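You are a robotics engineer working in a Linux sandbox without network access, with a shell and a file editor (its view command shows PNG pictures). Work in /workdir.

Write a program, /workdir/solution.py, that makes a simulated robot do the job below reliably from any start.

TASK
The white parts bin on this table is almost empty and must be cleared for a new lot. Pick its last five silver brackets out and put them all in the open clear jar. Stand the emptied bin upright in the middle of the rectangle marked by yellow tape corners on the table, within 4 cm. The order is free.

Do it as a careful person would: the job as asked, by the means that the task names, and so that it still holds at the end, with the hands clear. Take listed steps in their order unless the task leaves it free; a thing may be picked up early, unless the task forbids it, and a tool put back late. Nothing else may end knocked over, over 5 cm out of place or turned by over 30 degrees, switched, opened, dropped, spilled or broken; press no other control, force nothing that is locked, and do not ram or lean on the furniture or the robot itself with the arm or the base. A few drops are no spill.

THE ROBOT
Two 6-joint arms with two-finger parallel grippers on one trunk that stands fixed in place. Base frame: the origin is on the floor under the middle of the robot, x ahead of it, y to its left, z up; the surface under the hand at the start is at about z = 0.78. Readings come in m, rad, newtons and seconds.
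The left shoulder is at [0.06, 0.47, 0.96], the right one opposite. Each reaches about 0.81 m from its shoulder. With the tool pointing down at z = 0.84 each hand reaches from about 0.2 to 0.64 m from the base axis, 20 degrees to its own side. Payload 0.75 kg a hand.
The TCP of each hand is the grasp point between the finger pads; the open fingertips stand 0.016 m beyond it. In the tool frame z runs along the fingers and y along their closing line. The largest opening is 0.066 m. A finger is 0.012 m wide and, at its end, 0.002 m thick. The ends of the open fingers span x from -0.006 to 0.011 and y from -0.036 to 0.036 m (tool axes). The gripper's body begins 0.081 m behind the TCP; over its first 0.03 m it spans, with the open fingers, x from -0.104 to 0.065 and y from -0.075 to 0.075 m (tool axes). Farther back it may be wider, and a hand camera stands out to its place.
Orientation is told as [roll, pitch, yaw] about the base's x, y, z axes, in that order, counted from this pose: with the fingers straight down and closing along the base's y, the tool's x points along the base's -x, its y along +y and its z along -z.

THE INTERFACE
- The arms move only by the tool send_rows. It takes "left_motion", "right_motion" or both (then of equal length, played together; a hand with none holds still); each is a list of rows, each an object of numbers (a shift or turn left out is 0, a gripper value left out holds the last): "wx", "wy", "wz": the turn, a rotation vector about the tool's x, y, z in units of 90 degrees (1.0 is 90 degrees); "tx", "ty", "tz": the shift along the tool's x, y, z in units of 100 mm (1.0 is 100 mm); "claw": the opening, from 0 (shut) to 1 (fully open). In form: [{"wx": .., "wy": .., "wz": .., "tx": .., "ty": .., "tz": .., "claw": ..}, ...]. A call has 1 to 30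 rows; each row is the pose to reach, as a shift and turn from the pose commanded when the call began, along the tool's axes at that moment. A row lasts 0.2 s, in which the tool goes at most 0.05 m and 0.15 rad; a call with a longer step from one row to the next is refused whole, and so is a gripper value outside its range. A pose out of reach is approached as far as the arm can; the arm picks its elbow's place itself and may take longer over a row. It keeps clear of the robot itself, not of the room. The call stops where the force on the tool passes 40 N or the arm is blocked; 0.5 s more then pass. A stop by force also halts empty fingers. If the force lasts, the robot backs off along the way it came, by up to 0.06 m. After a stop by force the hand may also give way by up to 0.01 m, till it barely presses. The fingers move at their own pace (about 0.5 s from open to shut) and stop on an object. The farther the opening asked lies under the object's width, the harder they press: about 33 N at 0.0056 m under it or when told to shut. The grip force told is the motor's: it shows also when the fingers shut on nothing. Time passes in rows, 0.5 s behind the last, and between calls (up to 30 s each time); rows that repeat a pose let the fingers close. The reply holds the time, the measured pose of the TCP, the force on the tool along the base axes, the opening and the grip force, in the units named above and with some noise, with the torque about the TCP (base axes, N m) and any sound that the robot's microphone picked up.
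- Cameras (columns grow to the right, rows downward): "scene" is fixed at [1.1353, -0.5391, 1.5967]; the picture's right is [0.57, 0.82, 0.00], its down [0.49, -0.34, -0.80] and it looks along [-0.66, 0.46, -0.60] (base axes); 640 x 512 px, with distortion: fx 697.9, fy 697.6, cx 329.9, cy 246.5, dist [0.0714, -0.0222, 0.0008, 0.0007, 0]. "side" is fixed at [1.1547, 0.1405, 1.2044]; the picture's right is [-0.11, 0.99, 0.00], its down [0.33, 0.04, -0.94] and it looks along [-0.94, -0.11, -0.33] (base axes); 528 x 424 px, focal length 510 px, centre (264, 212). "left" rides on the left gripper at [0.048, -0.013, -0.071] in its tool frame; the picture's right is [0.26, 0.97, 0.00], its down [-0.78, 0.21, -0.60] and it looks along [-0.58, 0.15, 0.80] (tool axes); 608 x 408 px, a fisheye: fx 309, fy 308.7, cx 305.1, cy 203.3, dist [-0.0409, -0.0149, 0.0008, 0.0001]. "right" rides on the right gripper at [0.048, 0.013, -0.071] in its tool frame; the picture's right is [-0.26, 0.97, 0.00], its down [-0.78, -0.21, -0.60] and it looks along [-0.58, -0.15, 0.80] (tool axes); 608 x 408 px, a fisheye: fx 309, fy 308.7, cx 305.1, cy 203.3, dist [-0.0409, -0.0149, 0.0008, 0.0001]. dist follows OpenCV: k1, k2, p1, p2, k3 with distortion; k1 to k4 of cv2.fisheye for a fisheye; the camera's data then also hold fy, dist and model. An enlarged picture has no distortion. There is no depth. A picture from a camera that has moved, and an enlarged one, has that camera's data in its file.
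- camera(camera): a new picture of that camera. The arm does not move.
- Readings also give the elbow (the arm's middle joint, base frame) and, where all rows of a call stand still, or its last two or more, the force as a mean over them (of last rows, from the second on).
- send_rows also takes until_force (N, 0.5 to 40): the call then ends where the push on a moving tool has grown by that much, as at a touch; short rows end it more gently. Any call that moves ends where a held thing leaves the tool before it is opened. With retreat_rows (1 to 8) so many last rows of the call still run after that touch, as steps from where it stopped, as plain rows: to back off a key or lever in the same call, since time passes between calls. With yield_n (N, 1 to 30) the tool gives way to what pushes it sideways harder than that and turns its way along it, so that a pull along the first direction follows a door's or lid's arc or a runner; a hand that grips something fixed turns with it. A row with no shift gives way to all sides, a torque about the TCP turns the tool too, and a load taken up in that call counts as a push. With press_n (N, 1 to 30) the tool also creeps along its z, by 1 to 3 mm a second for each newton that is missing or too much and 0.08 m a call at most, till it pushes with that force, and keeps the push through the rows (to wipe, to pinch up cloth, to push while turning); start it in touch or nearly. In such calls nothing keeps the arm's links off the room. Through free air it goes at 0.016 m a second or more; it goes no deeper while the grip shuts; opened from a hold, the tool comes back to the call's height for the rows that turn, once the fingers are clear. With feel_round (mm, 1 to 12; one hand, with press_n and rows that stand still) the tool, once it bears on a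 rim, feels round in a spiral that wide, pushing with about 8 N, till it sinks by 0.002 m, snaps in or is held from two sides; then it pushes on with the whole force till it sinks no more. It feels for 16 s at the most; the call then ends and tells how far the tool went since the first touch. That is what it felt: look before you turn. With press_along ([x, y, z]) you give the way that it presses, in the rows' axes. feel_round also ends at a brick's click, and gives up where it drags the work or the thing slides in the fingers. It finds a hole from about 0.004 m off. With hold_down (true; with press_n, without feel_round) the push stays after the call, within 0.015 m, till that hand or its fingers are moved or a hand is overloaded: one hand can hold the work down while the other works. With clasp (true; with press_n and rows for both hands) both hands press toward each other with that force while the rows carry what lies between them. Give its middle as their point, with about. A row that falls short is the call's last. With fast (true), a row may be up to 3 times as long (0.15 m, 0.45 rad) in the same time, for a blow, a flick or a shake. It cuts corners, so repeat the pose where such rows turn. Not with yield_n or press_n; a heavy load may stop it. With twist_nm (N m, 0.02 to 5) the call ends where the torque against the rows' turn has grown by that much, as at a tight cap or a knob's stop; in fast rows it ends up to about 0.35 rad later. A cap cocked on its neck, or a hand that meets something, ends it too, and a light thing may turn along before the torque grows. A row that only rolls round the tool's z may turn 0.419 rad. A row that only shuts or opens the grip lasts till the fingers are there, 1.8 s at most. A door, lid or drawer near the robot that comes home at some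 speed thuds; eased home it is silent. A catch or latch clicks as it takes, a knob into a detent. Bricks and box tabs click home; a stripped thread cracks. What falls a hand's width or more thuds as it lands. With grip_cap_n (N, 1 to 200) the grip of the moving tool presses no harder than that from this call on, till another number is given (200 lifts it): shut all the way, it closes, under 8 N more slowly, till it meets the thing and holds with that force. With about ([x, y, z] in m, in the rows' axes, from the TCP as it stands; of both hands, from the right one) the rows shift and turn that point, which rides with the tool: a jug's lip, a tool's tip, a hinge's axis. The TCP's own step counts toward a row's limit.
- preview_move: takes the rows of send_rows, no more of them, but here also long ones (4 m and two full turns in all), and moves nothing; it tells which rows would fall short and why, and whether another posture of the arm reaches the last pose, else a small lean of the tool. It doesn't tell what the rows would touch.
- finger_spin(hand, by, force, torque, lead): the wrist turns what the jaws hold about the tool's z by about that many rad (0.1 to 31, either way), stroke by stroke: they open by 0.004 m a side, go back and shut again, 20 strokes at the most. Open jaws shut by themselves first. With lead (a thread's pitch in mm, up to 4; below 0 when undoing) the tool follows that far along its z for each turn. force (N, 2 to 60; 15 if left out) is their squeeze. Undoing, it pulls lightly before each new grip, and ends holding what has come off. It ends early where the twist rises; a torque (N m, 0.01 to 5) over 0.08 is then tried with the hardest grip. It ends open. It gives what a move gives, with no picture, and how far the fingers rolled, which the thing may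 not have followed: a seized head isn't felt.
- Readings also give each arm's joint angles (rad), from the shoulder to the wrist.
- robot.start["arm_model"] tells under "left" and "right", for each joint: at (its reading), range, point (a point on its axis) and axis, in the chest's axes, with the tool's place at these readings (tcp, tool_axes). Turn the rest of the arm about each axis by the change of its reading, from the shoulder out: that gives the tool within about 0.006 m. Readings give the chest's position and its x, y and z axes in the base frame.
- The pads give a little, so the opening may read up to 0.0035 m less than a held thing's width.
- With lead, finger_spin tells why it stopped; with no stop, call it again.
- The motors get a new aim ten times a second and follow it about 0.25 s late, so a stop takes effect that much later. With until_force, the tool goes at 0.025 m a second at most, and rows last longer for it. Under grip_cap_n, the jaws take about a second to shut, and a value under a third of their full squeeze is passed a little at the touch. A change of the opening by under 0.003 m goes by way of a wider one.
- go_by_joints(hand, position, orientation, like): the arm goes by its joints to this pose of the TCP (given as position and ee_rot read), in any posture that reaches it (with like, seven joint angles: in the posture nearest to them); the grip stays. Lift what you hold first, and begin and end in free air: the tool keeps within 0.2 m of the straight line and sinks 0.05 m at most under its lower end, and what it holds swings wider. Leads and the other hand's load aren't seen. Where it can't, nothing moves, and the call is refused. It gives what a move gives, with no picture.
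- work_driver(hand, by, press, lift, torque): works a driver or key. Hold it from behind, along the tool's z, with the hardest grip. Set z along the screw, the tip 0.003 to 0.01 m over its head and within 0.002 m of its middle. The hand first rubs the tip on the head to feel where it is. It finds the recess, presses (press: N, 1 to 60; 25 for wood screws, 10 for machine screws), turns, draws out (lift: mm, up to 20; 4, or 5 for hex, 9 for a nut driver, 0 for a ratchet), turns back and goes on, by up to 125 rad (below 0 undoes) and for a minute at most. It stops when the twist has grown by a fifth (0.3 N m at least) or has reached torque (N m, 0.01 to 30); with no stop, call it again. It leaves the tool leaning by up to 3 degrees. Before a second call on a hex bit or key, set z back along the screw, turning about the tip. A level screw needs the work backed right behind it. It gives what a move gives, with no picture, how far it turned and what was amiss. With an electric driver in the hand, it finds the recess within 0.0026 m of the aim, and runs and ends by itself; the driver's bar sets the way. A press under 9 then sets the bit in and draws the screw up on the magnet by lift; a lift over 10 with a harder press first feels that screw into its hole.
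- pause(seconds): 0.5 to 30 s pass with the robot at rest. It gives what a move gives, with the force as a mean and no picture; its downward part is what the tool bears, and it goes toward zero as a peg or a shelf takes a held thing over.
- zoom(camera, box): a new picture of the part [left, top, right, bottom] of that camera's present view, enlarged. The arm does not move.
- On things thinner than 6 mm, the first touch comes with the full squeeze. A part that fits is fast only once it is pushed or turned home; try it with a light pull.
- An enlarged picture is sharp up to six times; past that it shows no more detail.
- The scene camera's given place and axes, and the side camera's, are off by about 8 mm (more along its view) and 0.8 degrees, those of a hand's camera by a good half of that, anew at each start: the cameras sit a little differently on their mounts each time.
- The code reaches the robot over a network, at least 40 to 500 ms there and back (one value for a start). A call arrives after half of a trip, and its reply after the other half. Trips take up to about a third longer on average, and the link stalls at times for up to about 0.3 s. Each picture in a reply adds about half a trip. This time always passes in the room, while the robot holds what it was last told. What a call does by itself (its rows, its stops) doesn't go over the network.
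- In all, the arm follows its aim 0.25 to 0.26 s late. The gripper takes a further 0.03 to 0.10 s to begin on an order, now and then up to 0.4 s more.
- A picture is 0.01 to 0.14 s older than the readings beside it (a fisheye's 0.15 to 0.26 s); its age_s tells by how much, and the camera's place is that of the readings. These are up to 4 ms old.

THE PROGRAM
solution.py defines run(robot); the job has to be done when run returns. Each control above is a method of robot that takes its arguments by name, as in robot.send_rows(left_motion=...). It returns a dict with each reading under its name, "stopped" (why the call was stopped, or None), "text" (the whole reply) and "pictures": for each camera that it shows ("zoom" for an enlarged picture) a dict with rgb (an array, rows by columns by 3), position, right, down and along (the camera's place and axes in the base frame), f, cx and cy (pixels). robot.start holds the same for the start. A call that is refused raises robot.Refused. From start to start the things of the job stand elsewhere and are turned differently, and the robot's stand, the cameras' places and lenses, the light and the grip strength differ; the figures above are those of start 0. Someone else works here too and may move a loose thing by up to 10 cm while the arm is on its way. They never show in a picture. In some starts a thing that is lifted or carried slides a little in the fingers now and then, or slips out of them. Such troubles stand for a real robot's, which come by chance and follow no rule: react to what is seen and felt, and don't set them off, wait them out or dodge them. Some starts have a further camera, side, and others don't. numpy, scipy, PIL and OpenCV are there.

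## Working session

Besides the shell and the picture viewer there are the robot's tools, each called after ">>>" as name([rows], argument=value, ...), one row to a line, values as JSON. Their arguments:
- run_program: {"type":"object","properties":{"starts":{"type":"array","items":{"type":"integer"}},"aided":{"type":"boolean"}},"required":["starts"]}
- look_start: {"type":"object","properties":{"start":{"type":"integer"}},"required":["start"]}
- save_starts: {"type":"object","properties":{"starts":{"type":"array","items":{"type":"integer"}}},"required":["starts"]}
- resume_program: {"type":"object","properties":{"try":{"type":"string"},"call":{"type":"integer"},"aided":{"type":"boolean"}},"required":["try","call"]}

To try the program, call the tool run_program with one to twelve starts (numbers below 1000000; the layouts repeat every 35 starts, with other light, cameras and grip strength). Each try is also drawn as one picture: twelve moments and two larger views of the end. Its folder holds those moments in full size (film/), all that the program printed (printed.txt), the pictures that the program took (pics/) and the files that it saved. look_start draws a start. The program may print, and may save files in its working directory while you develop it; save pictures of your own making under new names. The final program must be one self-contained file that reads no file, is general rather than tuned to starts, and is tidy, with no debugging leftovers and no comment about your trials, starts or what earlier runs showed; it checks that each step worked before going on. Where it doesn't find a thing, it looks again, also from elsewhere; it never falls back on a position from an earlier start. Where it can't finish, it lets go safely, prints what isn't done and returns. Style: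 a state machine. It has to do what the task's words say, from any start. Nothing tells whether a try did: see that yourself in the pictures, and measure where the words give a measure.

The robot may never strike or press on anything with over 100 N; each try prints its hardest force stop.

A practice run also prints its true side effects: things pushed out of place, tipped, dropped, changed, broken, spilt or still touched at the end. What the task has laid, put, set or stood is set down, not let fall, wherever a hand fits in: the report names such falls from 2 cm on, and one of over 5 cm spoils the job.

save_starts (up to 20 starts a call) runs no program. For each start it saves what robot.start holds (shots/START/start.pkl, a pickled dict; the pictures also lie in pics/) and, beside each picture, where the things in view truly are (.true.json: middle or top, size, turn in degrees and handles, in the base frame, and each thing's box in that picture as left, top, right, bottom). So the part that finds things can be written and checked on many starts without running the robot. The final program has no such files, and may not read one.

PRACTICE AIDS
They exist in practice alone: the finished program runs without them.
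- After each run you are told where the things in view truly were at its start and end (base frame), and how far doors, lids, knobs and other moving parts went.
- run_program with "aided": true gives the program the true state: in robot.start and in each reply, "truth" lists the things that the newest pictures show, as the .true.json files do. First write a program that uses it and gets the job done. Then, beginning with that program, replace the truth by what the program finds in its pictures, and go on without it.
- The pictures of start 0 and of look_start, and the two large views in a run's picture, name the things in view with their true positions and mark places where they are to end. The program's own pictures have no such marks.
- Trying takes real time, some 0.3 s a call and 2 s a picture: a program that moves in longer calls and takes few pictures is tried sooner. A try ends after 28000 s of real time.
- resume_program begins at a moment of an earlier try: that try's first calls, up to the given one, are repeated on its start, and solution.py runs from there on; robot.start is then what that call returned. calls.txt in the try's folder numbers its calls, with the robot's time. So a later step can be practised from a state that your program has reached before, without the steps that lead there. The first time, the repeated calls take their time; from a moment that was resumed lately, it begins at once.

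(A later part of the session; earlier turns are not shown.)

```bash
cd /workdir; cut -c1-200 runs/004_start0/printed.txt; ls runs/004_start0/pics/*.png; python3 - <<'E'
import cv2,numpy as np,glob
fs=sorted(glob.glob('runs/004_start0/pics/*zoom.png'))
def pad(f):
    i=cv2.imread(f); o=np.zeros((512,640,3),np.uint8); o[:i.shape[0],:i.shape[1]]=i; return o
ims=[pad(f) for f in fs]
cv2.imwrite('v/a.png',np.vstack([np.hstack(ims[i:i+3]) for i in (0,3)]))
E
```

```text
right cmd [ 0.3  -0.25  1.05] got [0.2997, -0.249, 1.0463] [-0.007, 0.012, -0.003] [10.0, 11.2, 5.6] 0.0658 None []
left cmd [0.45 0.16 0.95] got [0.4469, 0.1592, 0.9511] [0.005, 0.003, 0.002] [-16.2, 11.2, -3.0] 0.0136 None []
left cmd [0.45 0.16 0.95] got [0.4491, 0.1591, 0.9519] [0.002, 0.0, -1.566] [-12.8, 9.2, -2.9] 0.0136 None []
left cmd [0.45 0.16 0.95] got [0.4496, 0.1598, 0.9514] [0.002, -0.002, -0.005] [3.4, -3.1, 3.1] 0.0136 None []
left cmd [0.45 0.16 0.95] got [0.4496, 0.1598, 0.9513] [0.002, -0.002, 0.0] [-3.8, 3.4, 1.1] 0.0 None []
left cmd [0.45 0.16 0.95] got [0.4496, 0.1597, 0.9511] [0.002, -0.002, 0.0] [-5.0, 3.6, 1.0] 0.013 None []
left cmd [0.45 0.16 0.95] got [0.4495, 0.1598, 0.9509] [0.002, -0.002, 0.0] [4.4, -3.1, 4.3] 0.0259 None []
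left cmd [0.45 0.16 0.95] got [0.4495, 0.1598, 0.9508] [0.002, 0.0, 0.0] [-6.7, 5.7, -1.9] 0.0461 None []
left cmd [0.45 0.16 0.95] got [0.4496, 0.1598, 0.9508] [0.002, 0.0, 0.0] [-7.0, 4.5, -1.3] 0.0659 None []
small steps
left cmd [0.42 0.05 0.9 ] got [0.4217, 0.0524, 0.8996] [0.005, -0.003, 0.0] [-17.1, 20.5, -3.2] 0.0259 None []
[0.4218, 0.0522, 0.8998] [-14.8, 18.6, -3.1]
[0.4218, 0.052, 0.8998] [-14.1, 15.9, -1.7]
[0.4216, 0.0519, 0.9] [-8.4, 10.4, -0.7]
left cmd [0.422 0.05  0.9  ] got [0.4226, 0.0507, 0.9008] [0.004, -0.003, 0.0] [-18.2, 20.9, -4.1] 0.0259 None []
left cmd [0.424 0.05  0.9  ] got [0.4239, 0.0493, 0.9001] [0.005, -0.003, 0.0] [-19.1, 22.2, -4.5] 0.0259 None []
left cmd [0.426 0.05  0.9  ] got [0.4254, 0.049, 0.9014] [0.005, -0.003, 0.002] [-18.7, 21.3, -2.8] 0.0259 None []
left cmd [0.428 0.05  0.9  ] got [0.4265, 0.0496, 0.9013] [0.005, -0.003, 0.002] [-19.3, 19.9, -3.4] 0.0259 None []
left cmd [0.426 0.05  0.9  ] got [0.4266, 0.0496, 0.9012] [0.005, -0.003, 0.002] [-2.2, 1.5, 2.6] 0.0259 None []
left cmd [0.424 0.05  0.9  ] got [0.4258, 0.0505, 0.8992] [0.009, 0.002, 0.002] [5.8, -4.5, 3.2] 0.0259 None []
left cmd [0.422 0.05  0.9  ] got [0.4237, 0.0515, 0.8927] [0.016, 0.007, 0.002] [14.8, -15.7, 3.2] 0.0259 None []
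left cmd [0.42 0.05 0.9 ] got [0.4228, 0.0511, 0.8919] [0.016, 0.007, 0.002] [13.8, -15.8, 2.9] 0.0259 None []
left cmd [0.418 0.05  0.9  ] got [0.42, 0.0522, 0.8868] [0.023, 0.012, 0.002] [18.4, -18.8, 1.0] 0.0259 None []
left cmd [0.416 0.05  0.9  ] got [0.417, 0.0527, 0.8821] [0.03, 0.017, 0.002] [14.8, -15.8, -2.0] 0.0259 None []
left cmd [0.414 0.05  0.9  ] got [0.4148, 0.0522, 0.8825] [0.03, 0.017, 0.002] [19.8, -23.3, 0.0] 0.0259 None []
left cmd [0.412 0.05  0.9  ] got [0.4134, 0.0521, 0.8828] [0.03, 0.017, 0.0] [19.3, -23.0, 0.3] 0.0259 None []
left cmd [0.414 0.05  0.9  ] got [0.4133, 0.0521, 0.883] [0.028, 0.017, 0.0] [8.7, -10.2, -3.0] 0.0259 None []
left cmd [0.416 0.05  0.9  ] got [0.4143, 0.0508, 0.8852] [0.024, 0.012, 0.0] [-7.4, 6.9, -6.7] 0.0259 None []
left cmd [0.418 0.05  0.9  ] got [0.4164, 0.0502, 0.8888] [0.019, 0.009, 0.002] [-9.5, 9.8, -6.3] 0.0259 None []
left cmd [0.42 0.05 0.9 ] got [0.4184, 0.0504, 0.8915] [0.015, 0.007, 0.002] [-8.6, 9.0, -4.7] 0.0259 None []
left cmd [0.42  0.052 0.9  ] got [0.4189, 0.0518, 0.8906] [0.017, 0.009, 0.002] [13.0, -18.2, 2.4] 0.0259 None []
left cmd [0.42  0.054 0.9  ] got [0.4179, 0.0546, 0.886] [0.024, 0.014, 0.002] [17.7, -20.4, 0.8] 0.0259 None []
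left cmd [0.42  0.056 0.9  ] got [0.4178, 0.0572, 0.8824] [0.028, 0.018, 0.002] [19.6, -22.8, 0.1] 0.0259 None []
left cmd [0.42  0.058 0.9  ] got [0.4183, 0.0587, 0.883] [0.028, 0.018, 0.002] [15.2, -17.7, -1.6] 0.0259 None []
left cmd [0.42  0.056 0.9  ] got [0.4184, 0.0588, 0.8833] [0.028, 0.018, 0.002] [6.4, -10.0, -3.2] 0.0259 None []
left cmd [0.42  0.054 0.9  ] got [0.4195, 0.0573, 0.8867] [0.023, 0.012, 0.002] [-5.1, 5.6, -5.4] 0.0259 None []
left cmd [0.42  0.052 0.9  ] got [0.4207, 0.0552, 0.8913] [0.016, 0.007, 0.002] [-9.1, 12.0, -5.0] 0.0259 None []
left cmd [0.42 0.05 0.9 ] got [0.421, 0.0534, 0.8937] [0.01, 0.004, 0.002] [-11.7, 15.1, -5.7] 0.0259 None []
left cmd [0.42  0.048 0.9  ] got [0.4217, 0.0503, 0.9001] [0.004, -0.003, 0.002] [-16.8, 20.6, -3.3] 0.0259 None []
left cmd [0.42  0.046 0.9  ] got [0.4215, 0.0475, 0.9013] [0.002, -0.005, 0.002] [-16.9, 21.6, -3.2] 0.0259 None []
left cmd [0.42  0.044 0.9  ] got [0.4216, 0.046, 0.902] [0.002, -0.005, 0.002] [-16.0, 19.7, -2.7] 0.0259 None []
left cmd [0.42  0.042 0.9  ] got [0.4213, 0.0431, 0.9014] [0.002, -0.005, 0.002] [-19.5, 22.9, -3.7] 0.0259 None []
left cmd [0.42  0.044 0.9  ] got [0.4211, 0.0439, 0.9003] [0.004, -0.003, 0.0] [7.3, -8.8, 5.5] 0.0259 None []
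left cmd [0.42  0.046 0.9  ] got [0.4198, 0.0448, 0.8964] [0.009, 0.002, 0.0] [10.5, -12.0, 4.3] 0.0259 None []
left cmd [0.42  0.048 0.9  ] got [0.4197, 0.0465, 0.8938] [0.012, 0.005, 0.002] [12.3, -15.1, 3.9] 0.0259 None []
left cmd [0.42 0.05 0.9 ] got [0.4193, 0.0497, 0.8885] [0.021, 0.012, 0.002] [16.2, -19.3, 1.5] 0.0259 None []
left cmd [0.42  0.05  0.902] got [0.4194, 0.0497, 0.8886] [0.021, 0.012, 0.002] [6.4, -7.2, -2.2] 0.0259 None []
left cmd [0.42  0.05  0.904] got [0.4191, 0.0502, 0.8889] [0.023, 0.014, 0.002] [-2.4, 2.4, -6.0] 0.0259 None []
left cmd [0.42  0.05  0.906] got [0.419, 0.0501, 0.8906] [0.023, 0.014, 0.002] [-7.0, 7.8, -5.8] 0.0259 None []
left cmd [0.42  0.05  0.908] got [0.4191, 0.0506, 0.8919] [0.024, 0.016, 0.002] [-6.5, 6.4, -7.5] 0.0259 None []
left cmd [0.42  0.05  0.906] got [0.4192, 0.0506, 0.8923] [0.024, 0.014, 0.002] [1.0, -2.0, -3.5] 0.0259 None []
left cmd [0.42  0.05  0.904] got [0.4196, 0.0502, 0.8918] [0.021, 0.012, 0.002] [16.9, -19.8, 2.4] 0.0259 None []
left cmd [0.42  0.05  0.902] got [0.4198, 0.0496, 0.8918] [0.019, 0.011, 0.002] [13.7, -16.9, 2.3] 0.0259 None []
left cmd [0.42 0.05 0.9 ] got [0.4194, 0.0503, 0.889] [0.019, 0.011, 0.004] [16.3, -19.3, 3.2] 0.0259 None []
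left cmd [0.42  0.05  0.898] got [0.4198, 0.0499, 0.889] [0.017, 0.009, 0.004] [12.9, -15.5, 2.1] 0.0259 None []
left cmd [0.42  0.05  0.896] got [0.4194, 0.0507, 0.8858] [0.019, 0.01, 0.003] [15.8, -18.1, 2.1] 0.0259 None []
left cmd [0.42  0.05  0.894] got [0.4197, 0.0504, 0.8855] [0.017, 0.009, 0.004] [14.5, -16.5, 1.5] 0.0259 None []
left cmd [0.42  0.05  0.892] got [0.42, 0.0501, 0.8851] [0.016, 0.007, 0.004] [13.6, -16.9, 2.1] 0.0259 None []
left cmd [0.42  0.05  0.894] got [0.4197, 0.0507, 0.8842] [0.017, 0.009, 0.004] [13.8, -17.7, 3.5] 0.0259 None []
left cmd [0.42  0.05  0.896] got [0.4198, 0.0508, 0.8843] [0.017, 0.009, 0.004] [3.9, -5.9, -1.5] 0.0259 None []
left cmd [0.42  0.05  0.898] got [0.4191, 0.0513, 0.8844] [0.019, 0.01, 0.003] [-1.9, 1.6, -4.8] 0.0259 None []
left cmd [0.42 0.05 0.9 ] got [0.4188, 0.0515, 0.8857] [0.023, 0.014, 0.003] [-7.6, 9.2, -6.1] 0.0259 None []
left hand would fall short: row 1 (row 1: the arm is stretched; short by 0.1 m and 0.0 rad; no clear posture reaches the last pose from here)
left hand would fall short: row 1 (row 1: the arm is stretched; short by 0.142 m and 0.0 rad; no clear posture reaches the last pose from here)
runs/004_start0/pics/000_left.png
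runs/004_start0/pics/000_right.png
runs/004_start0/pics/000_scene.png
runs/004_start0/pics/000_side.png
runs/004_start0/pics/001_zoom.png
runs/004_start0/pics/002_zoom.png
runs/004_start0/pics/003_zoom.png
runs/004_start0/pics/004_zoom.png
runs/004_start0/pics/008_zoom.png
runs/004_start0/pics/010_zoom.png
runs/004_start0/pics/014_left.png
runs/004_start0/pics/016_left.png
runs/004_start0/pics/019_left.png
runs/004_start0/pics/021_left.png
runs/004_start0/pics/023_left.png
```

View /workdir/v/a.png

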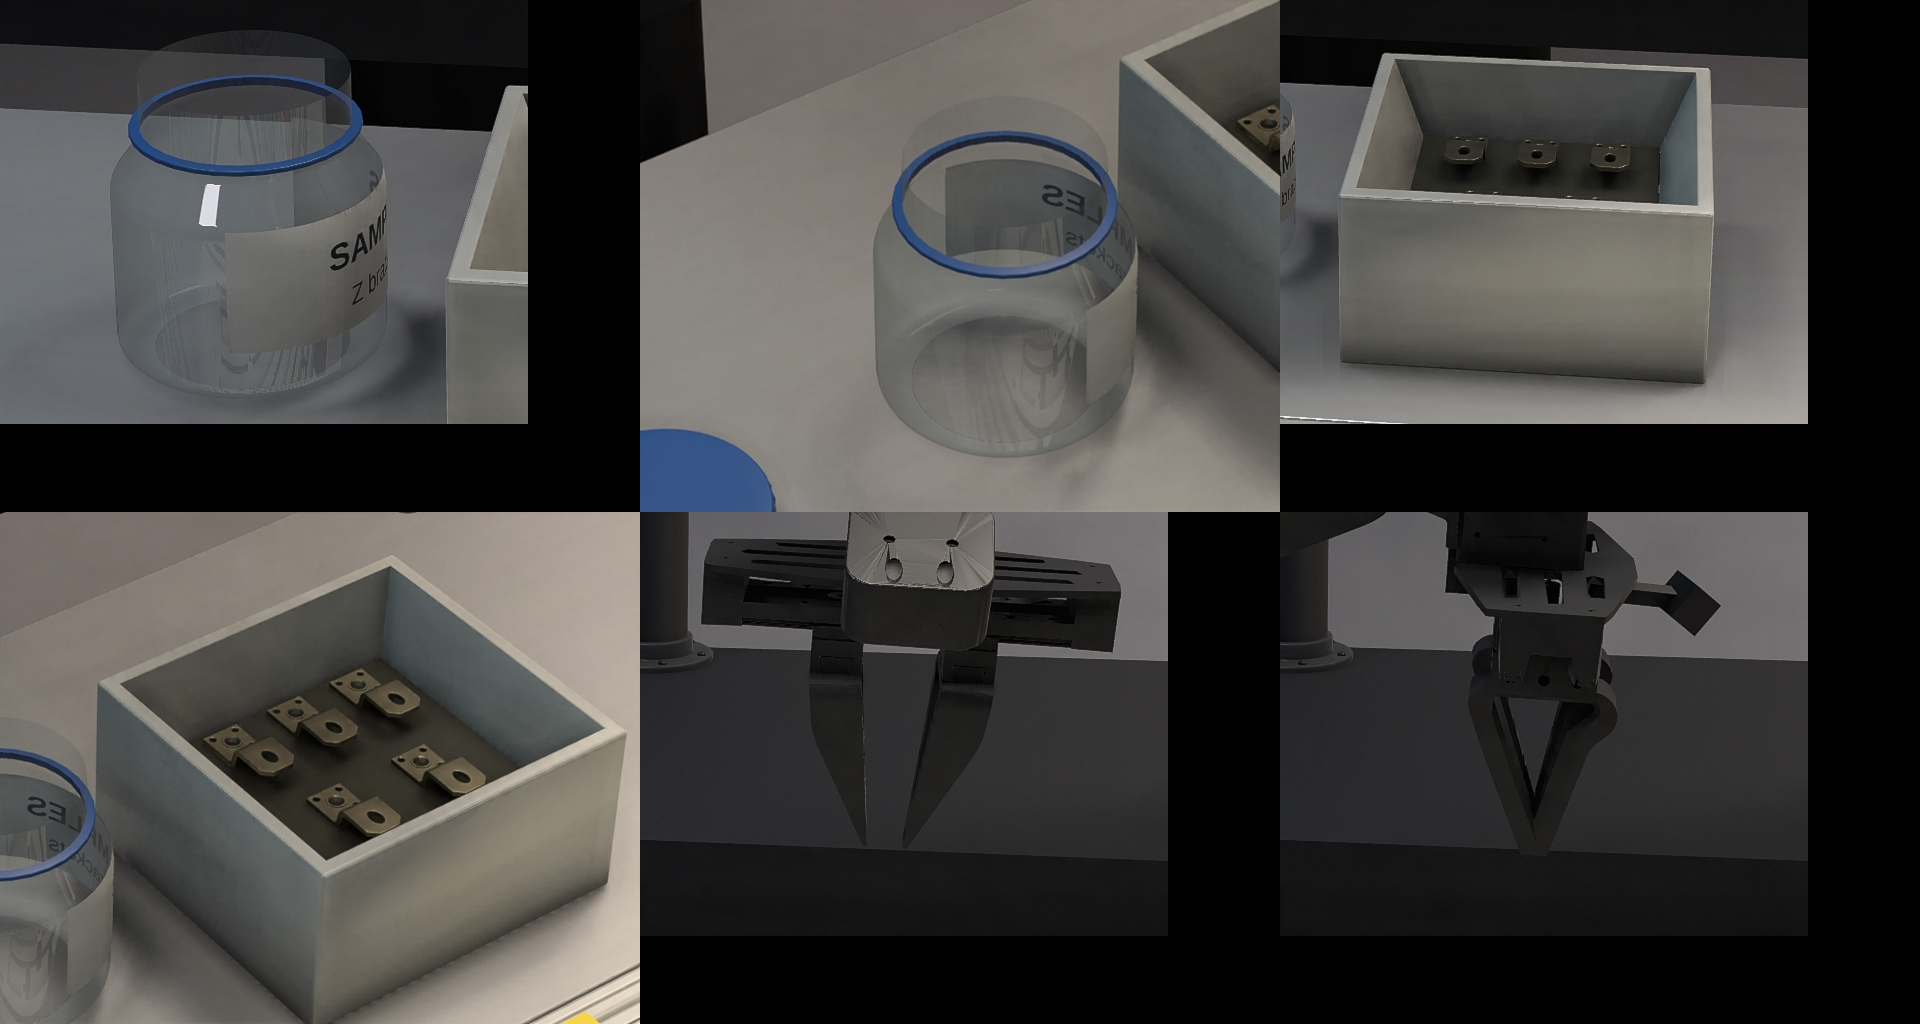

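```bash
cd /workdir; cat > geo.py <<'E'
import numpy as np, cv2, json
from scipy.spatial.transform import Rotation as Rot
def load(f):
    d=json.load(open(f.replace('.png','.json')))
    for k in('position','right','down','along'): d[k]=np.array(d[k])
    d['rgb']=cv2.imread(f)[:,:,::-1].copy()
    return d
def camR(p):
    R=np.array([p['right'],p['down'],p['along']]).T
    u,_,v=np.linalg.svd(R); return u@v
def projc(p,X):
    x,y,z=X[...,0],X[...,1],X[...,2]
    m=p.get('model')
    if m=='fisheye':
        r=np.hypot(x,y)+1e-12; t=np.arctan2(r,z); k=p['dist']; t2=t*t
        s=t*(1+t2*(k[0]+t2*(k[1]+t2*(k[2]+t2*k[3]))))/r; a,b=x*s,y*s
    else:
        a,b=x/z,y/z
        if m=='radial':
            k1,k2,p1,p2,k3=p['dist']; r2=a*a+b*b; s=1+r2*(k1+r2*(k2+r2*k3))
            a,b=a*s+2*p1*a*b+p2*(r2+2*a*a), b*s+p1*(r2+2*b*b)+2*p2*a*b
    return np.stack([p['cx']+p['f']*a,p['cy']+p.get('fy',p['f'])*b],-1)
def proj(p,P): return projc(p,(np.array(P,float)-p['position'])@camR(p))
E
python3 - <<'E'
import cv2
for n,f in (('a','runs/004_start0/pics/004_zoom.png'),('b','runs/003_start1/pics/001_zoom.png')):
    i=cv2.imread(f); i=cv2.resize(i,None,fx=2,fy=2,interpolation=cv2.INTER_CUBIC); i=(255*(i/255.)**0.65).astype('uint8'); cv2.imwrite(f'v/{n}.png',i)
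E
```

```text
(no output)
```

View /workdir/v/a.png

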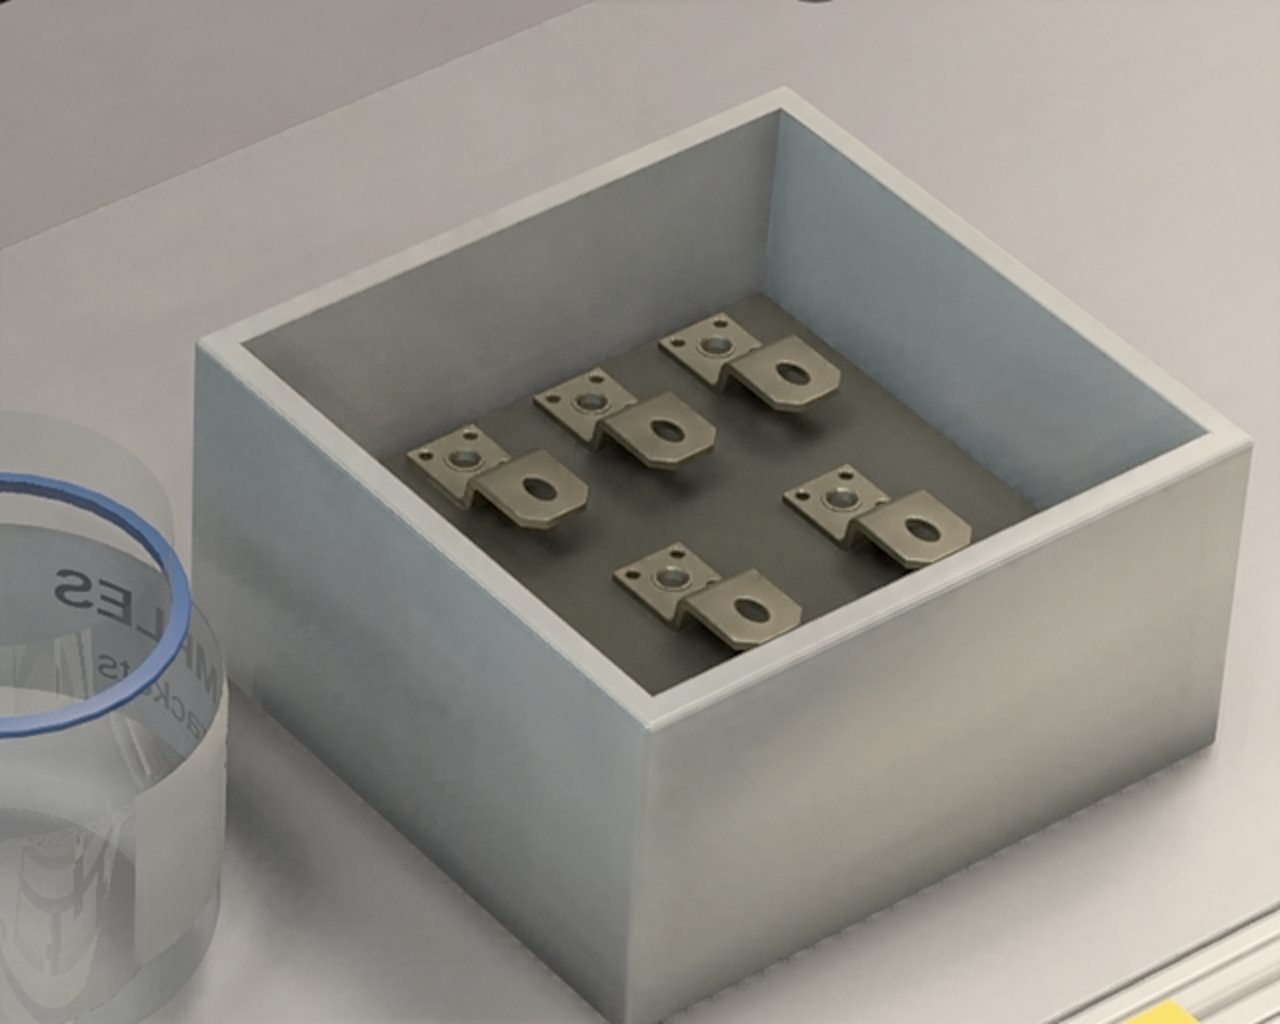

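View /workdir/v/b.png

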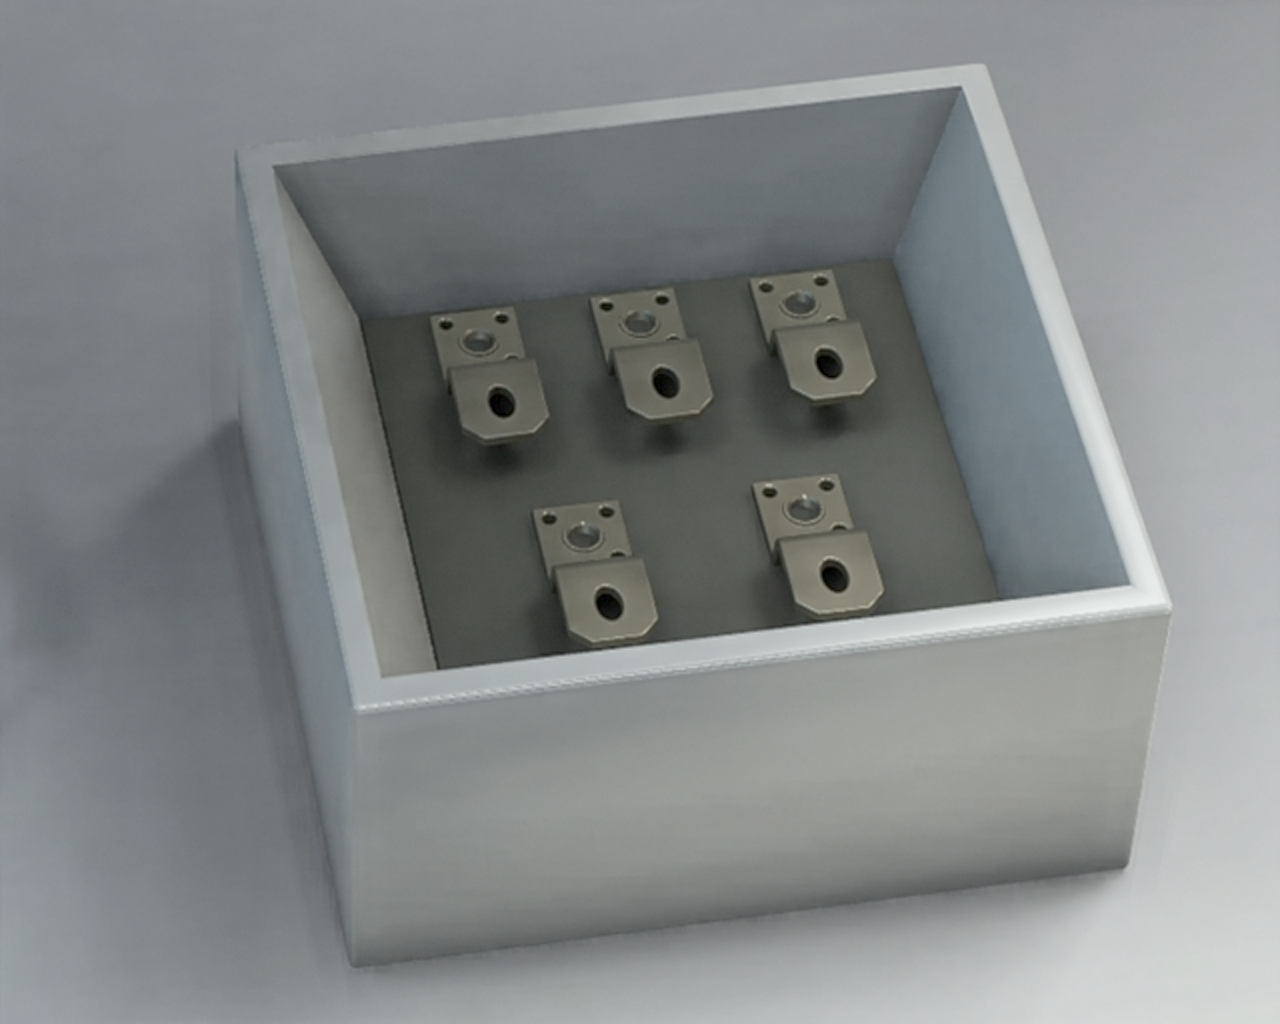

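```bash
cd /workdir; cat > fitshape.py <<'E'
from geo import *
from scipy.optimize import least_squares
A=load('runs/004_start0/pics/004_zoom.png');B=load('runs/003_start1/pics/001_zoom.png')
# kind, sx, sy, px (2x)
obsA=[('o',-1,-1,196,341),('o',-1,1,783,85),('o',1,1,1254,442),('o',1,-1,652,729),('i',-1,-1,241,343),('i',-1,1,781,108),('i',1,1,1210,433),('i',1,-1,652,696),('f',-1,1,762,292),('b',1,1,1215,740)]
obsB=[('o',-1,-1,235,150),('o',-1,1,986,63),('o',1,1,1172,608),('o',1,-1,356,712),('i',-1,-1,274,167),('i',-1,1,962,87),('i',1,1,1131,586),('i',1,-1,382,679),('f',-1,1,893,259),('f',-1,-1,360,318),('b',1,1,1127,866),('b',1,-1,352,967)]
# bracket features: (bracket, feature, px)
C=[(-22,-27),(-22,0),(-22,27),(22,-18),(22,18)]
brA={'slot':[(540,489),(668,431),(793,374),(752,609),(922,529)],'thr':[(465,456),(590,400),(715,344),(673,576),(842,497)],'h1':[(427,456),(553,399),(678,343),(632,575),(802,496)],'h2':[(471,436),(596,379),(721,324),(678,554),(846,475)],'c1':[(408,456),(534,398),(659,343),(613,575),(783,496)],'c2':[(472,424),(597,367),(722,312),(679,542),(846,464)]}
brB={'slot':[(502,402),(665,382),(828,363),(609,604),(834,576)],'thr':[(479,341),(639,322),(799,302),(583,535),(803,508)],'h1':[(446,325),(606,306),(765,287),(548,519),(769,492)],'h2':[(502,318),(662,299),(821,280),(608,512),(827,485)],'c1':[(430,317),(590,297),(750,278),(532,509),(752,483)],'c2':[(515,307),(674,288),(833,269),(619,500),(837,474)],'e1':[(451,368),(614,348),(777,330),(555,566),(780,539)],'e2':[(536,358),(699,339),(861,320),(645,556),(869,529)]}
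names=list(brB)
def res(x):
    r=[]
    for pic,obs,br,c,e in((A,obsA,brA,(0.42,0.1),x[:6]),(B,obsB,brB,(0.42,0.05),x[6:12])):
        def P(q):
            q=Rot.from_rotvec(e[:3]).apply(np.array(q)/1000)+e[3:]+[c[0],c[1],0.78]
            return proj(pic,q)*2+0.5
        for k,sx,sy,u,v in obs:
            d={'o':(60,63.5,66),'b':(60,63.5,0),'i':(x[12],x[13],66),'f':(x[14],x[15],40)}[k]
            r+=list(P([sx*d[0],sy*d[1],d[2]])-[u,v])
        for k,l in br.items():
            f=x[16+3*names.index(k):][:3]
            for cc,uv in zip(C,l): r+=list(P([cc[0]+f[0],cc[1]+f[1],40+f[2]])-uv)
    r+=[(x[16+3*names.index(k)+2]-9)*3 for k in('e1','e2')]
    return np.array(r)
x=np.r_[np.zeros(12),55,58,44,46,np.zeros(3*len(names))]
s=least_squares(res,x); x=s.x
print(np.abs(s.fun).max(),s.fun.std(),x[:12].round(4)); print('inner',x[12:14],'floor',x[14:16])
for i,n in enumerate(names): print(n,x[16+3*i:][:3].round(2))
# jar from the same pictures
for f,pts in (('runs/004_start0/pics/002_zoom.png',None),('runs/004_start0/pics/001_zoom.png',None)):
    p=load(f); im=cv2.resize(p['rgb'][:,:,::-1],None,fx=2,fy=2,interpolation=cv2.INTER_CUBIC); im=(255*(im/255.)**0.65).astype('uint8')
    cv2.imwrite('v/j%s.png'%f[-10],im); print(p['f'],np.linalg.norm(p['position']-[0.398,-0.031,0.85]))
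E
python3 fitshape.py
```

```text
3.6178876550186487 1.0076815102694006 [ 0.0005 -0.0018 -0.0039 -0.0013  0.0162 -0.0144  0.0068  0.0022 -0.0005
 -0.0197  0.0109 -0.0208]
inner [54.49299871 58.2918919 ] floor [41.66391837 45.48554533]
slot [ 9.95 -0.19  9.23]
thr [-9.71 -0.34  2.88]
h1 [-14.28  -5.02   2.32]
h2 [-14.41   4.6    2.2 ]
c1 [-16.82  -7.15   1.85]
c2 [-17.15   7.12   1.66]
e1 [ 1.16 -6.96  9.09]
e2 [1.32 7.3  9.12]
4114.4 1.1659064242039325
3058.0 0.852998534582563
```

View /workdir/v/j1.png

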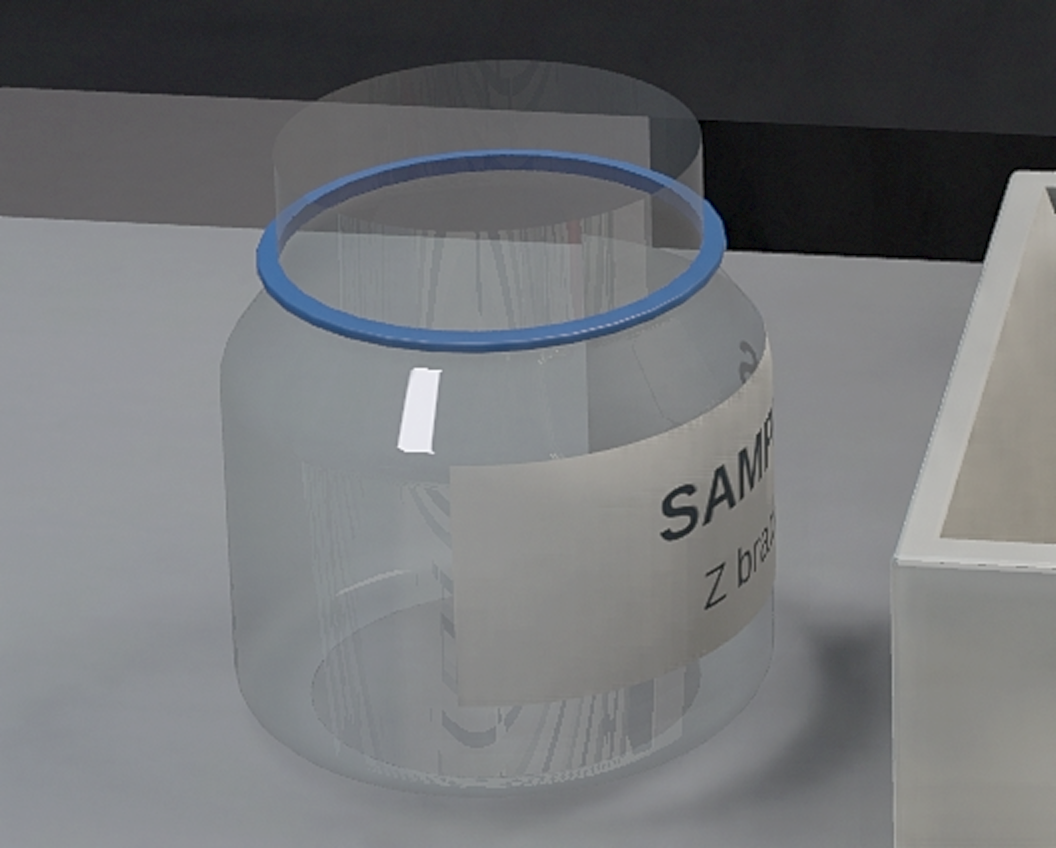

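```bash
cd /workdir; cat > fitfinger.py <<'E'
from geo import *
import pickle
from scipy.optimize import least_squares
from scipy.ndimage import map_coordinates
DOWN=np.diag([-1.,1.,-1.])
def rot_of(rpy): return Rot.from_euler('xyz',rpy).as_matrix()@DOWN
D=[]
for s in range(35):
    st=pickle.load(open(f'shots/{s}/start.pkl','rb'))
    for h in('left','right'):
        p=st['pictures'][h]; R=rot_of(st[h+'_ee_rot']); t=np.array(st[h+'_position'])
        D.append((s,h,p,R.T@camR(p),R.T@(p['position']-t),st[h+'_grip_width']))
if __name__=='__main__':
    for s,h,p,Rc,tc,w in D[:24]: print(s,h,tc.round(4),Rc[:,2].round(2),Rc[:,0].round(2),p['f'],p['rgb'].shape,p['model'])
    print(set((p['rgb'].shape,p.get('model')) for _,_,p,*_ in D), min(p['f'] for _,_,p,*_ in D),max(p['f'] for _,_,p,*_ in D))
    T=np.array([d[4] for d in D if d[1]=='left']);print(T.mean(0),T.std(0))
    ims=[]
    for s,h,p,Rc,tc,w in D[:8]:
        im=cv2.resize((255*(p['rgb'][:,:,::-1]/255.)**0.5).astype('uint8'),None,fx=3,fy=3,interpolation=cv2.INTER_CUBIC)
        for sg in(-1,1):
            for x in(-0.006,0.006):
                u=projc(p,(np.array([x,sg*w/2,0.016])-tc)@Rc)*3+1
                cv2.circle(im,tuple(u.astype(int)),3,(0,0,255),-1)
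        ims.append(im[240:700,420:1400])
    cv2.imwrite('v/a.png',np.vstack([np.hstack(ims[i:i+2]) for i in (0,2,4,6)]))
E
python3 fitfinger.py
```

```text
0 left [ 0.0491 -0.0122 -0.0707] [-0.58  0.15  0.8 ] [ 0.25  0.97 -0.  ] 309.0 (408, 608, 3) fisheye
0 right [ 0.0476  0.0135 -0.071 ] [-0.58 -0.15  0.8 ] [-0.26  0.97 -0.  ] 309.0 (408, 608, 3) fisheye
1 left [ 0.0479 -0.0119 -0.0709] [-0.58  0.15  0.8 ] [0.26 0.97 0.  ] 309.0 (408, 608, 3) fisheye
1 right [ 0.0472  0.0127 -0.071 ] [-0.58 -0.15  0.8 ] [-0.25  0.97  0.  ] 309.0 (408, 608, 3) fisheye
2 left [ 0.0481 -0.0143 -0.0704] [-0.58  0.15  0.8 ] [ 0.26  0.97 -0.  ] 309.0 (408, 608, 3) fisheye
2 right [ 0.049   0.0125 -0.0713] [-0.58 -0.15  0.8 ] [-0.26  0.97  0.  ] 309.0 (408, 608, 3) fisheye
3 left [ 0.0474 -0.0143 -0.0708] [-0.58  0.15  0.8 ] [ 0.26  0.97 -0.  ] 309.0 (408, 608, 3) fisheye
3 right [ 0.0486  0.0124 -0.0711] [-0.58 -0.15  0.8 ] [-0.26  0.97 -0.  ] 309.0 (408, 608, 3) fisheye
4 left [ 0.0476 -0.0138 -0.0708] [-0.58  0.15  0.8 ] [0.26 0.97 0.  ] 309.0 (408, 608, 3) fisheye
4 right [ 0.0488  0.0121 -0.0712] [-0.58 -0.15  0.8 ] [-0.26  0.97 -0.  ] 309.0 (408, 608, 3) fisheye
5 left [ 0.0487 -0.0117 -0.0706] [-0.58  0.15  0.8 ] [0.26 0.97 0.  ] 309.0 (408, 608, 3) fisheye
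5 right [ 0.0474  0.0132 -0.071 ] [-0.58 -0.15  0.8 ] [-0.26  0.97  0.  ] 309.0 (408, 608, 3) fisheye
6 left [ 0.0473 -0.0116 -0.0705] [-0.58  0.15  0.8 ] [ 0.26  0.97 -0.  ] 309.0 (408, 608, 3) fisheye
6 right [ 0.0472  0.0125 -0.0712] [-0.58 -0.15  0.8 ] [-0.26  0.97 -0.  ] 309.0 (408, 608, 3) fisheye
7 left [ 0.0488 -0.0138 -0.0705] [-0.57  0.15  0.8 ] [ 0.26  0.97 -0.  ] 309.0 (408, 608, 3) fisheye
7 right [ 0.0489  0.0133 -0.071 ] [-0.58 -0.15  0.8 ] [-0.26  0.97 -0.  ] 309.0 (408, 608, 3) fisheye
8 left [ 0.0481 -0.0137 -0.0704] [-0.58  0.15  0.8 ] [ 0.26  0.97 -0.  ] 309.0 (408, 608, 3) fisheye
8 right [ 0.0487  0.013  -0.0711] [-0.57 -0.15  0.8 ] [-0.26  0.97  0.  ] 309.0 (408, 608, 3) fisheye
9 left [ 0.0476 -0.0138 -0.0698] [-0.58  0.15  0.8 ] [ 0.25  0.97 -0.  ] 309.0 (408, 608, 3) fisheye
9 right [ 0.0488  0.0126 -0.0711] [-0.58 -0.15  0.8 ] [-0.26  0.97 -0.  ] 309.0 (408, 608, 3) fisheye
10 left [ 0.0488 -0.012  -0.0708] [-0.58  0.15  0.8 ] [ 0.26  0.97 -0.  ] 309.0 (408, 608, 3) fisheye
10 right [ 0.0473  0.0134 -0.071 ] [-0.58 -0.15  0.8 ] [-0.25  0.97 -0.  ] 309.0 (408, 608, 3) fisheye
11 left [ 0.0483 -0.0117 -0.0707] [-0.58  0.15  0.8 ] [ 0.26  0.97 -0.  ] 309.0 (408, 608, 3) fisheye
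11 right [ 0.0476  0.0129 -0.0711] [-0.58 -0.15  0.8 ] [-0.26  0.97  0.  ] 309.0 (408, 608, 3) fisheye
{((408, 608, 3), 'fisheye')} 309.0 309.0
[ 0.04802044 -0.01264083 -0.07043687] [0.00113406 0.00088701 0.00110413]
```

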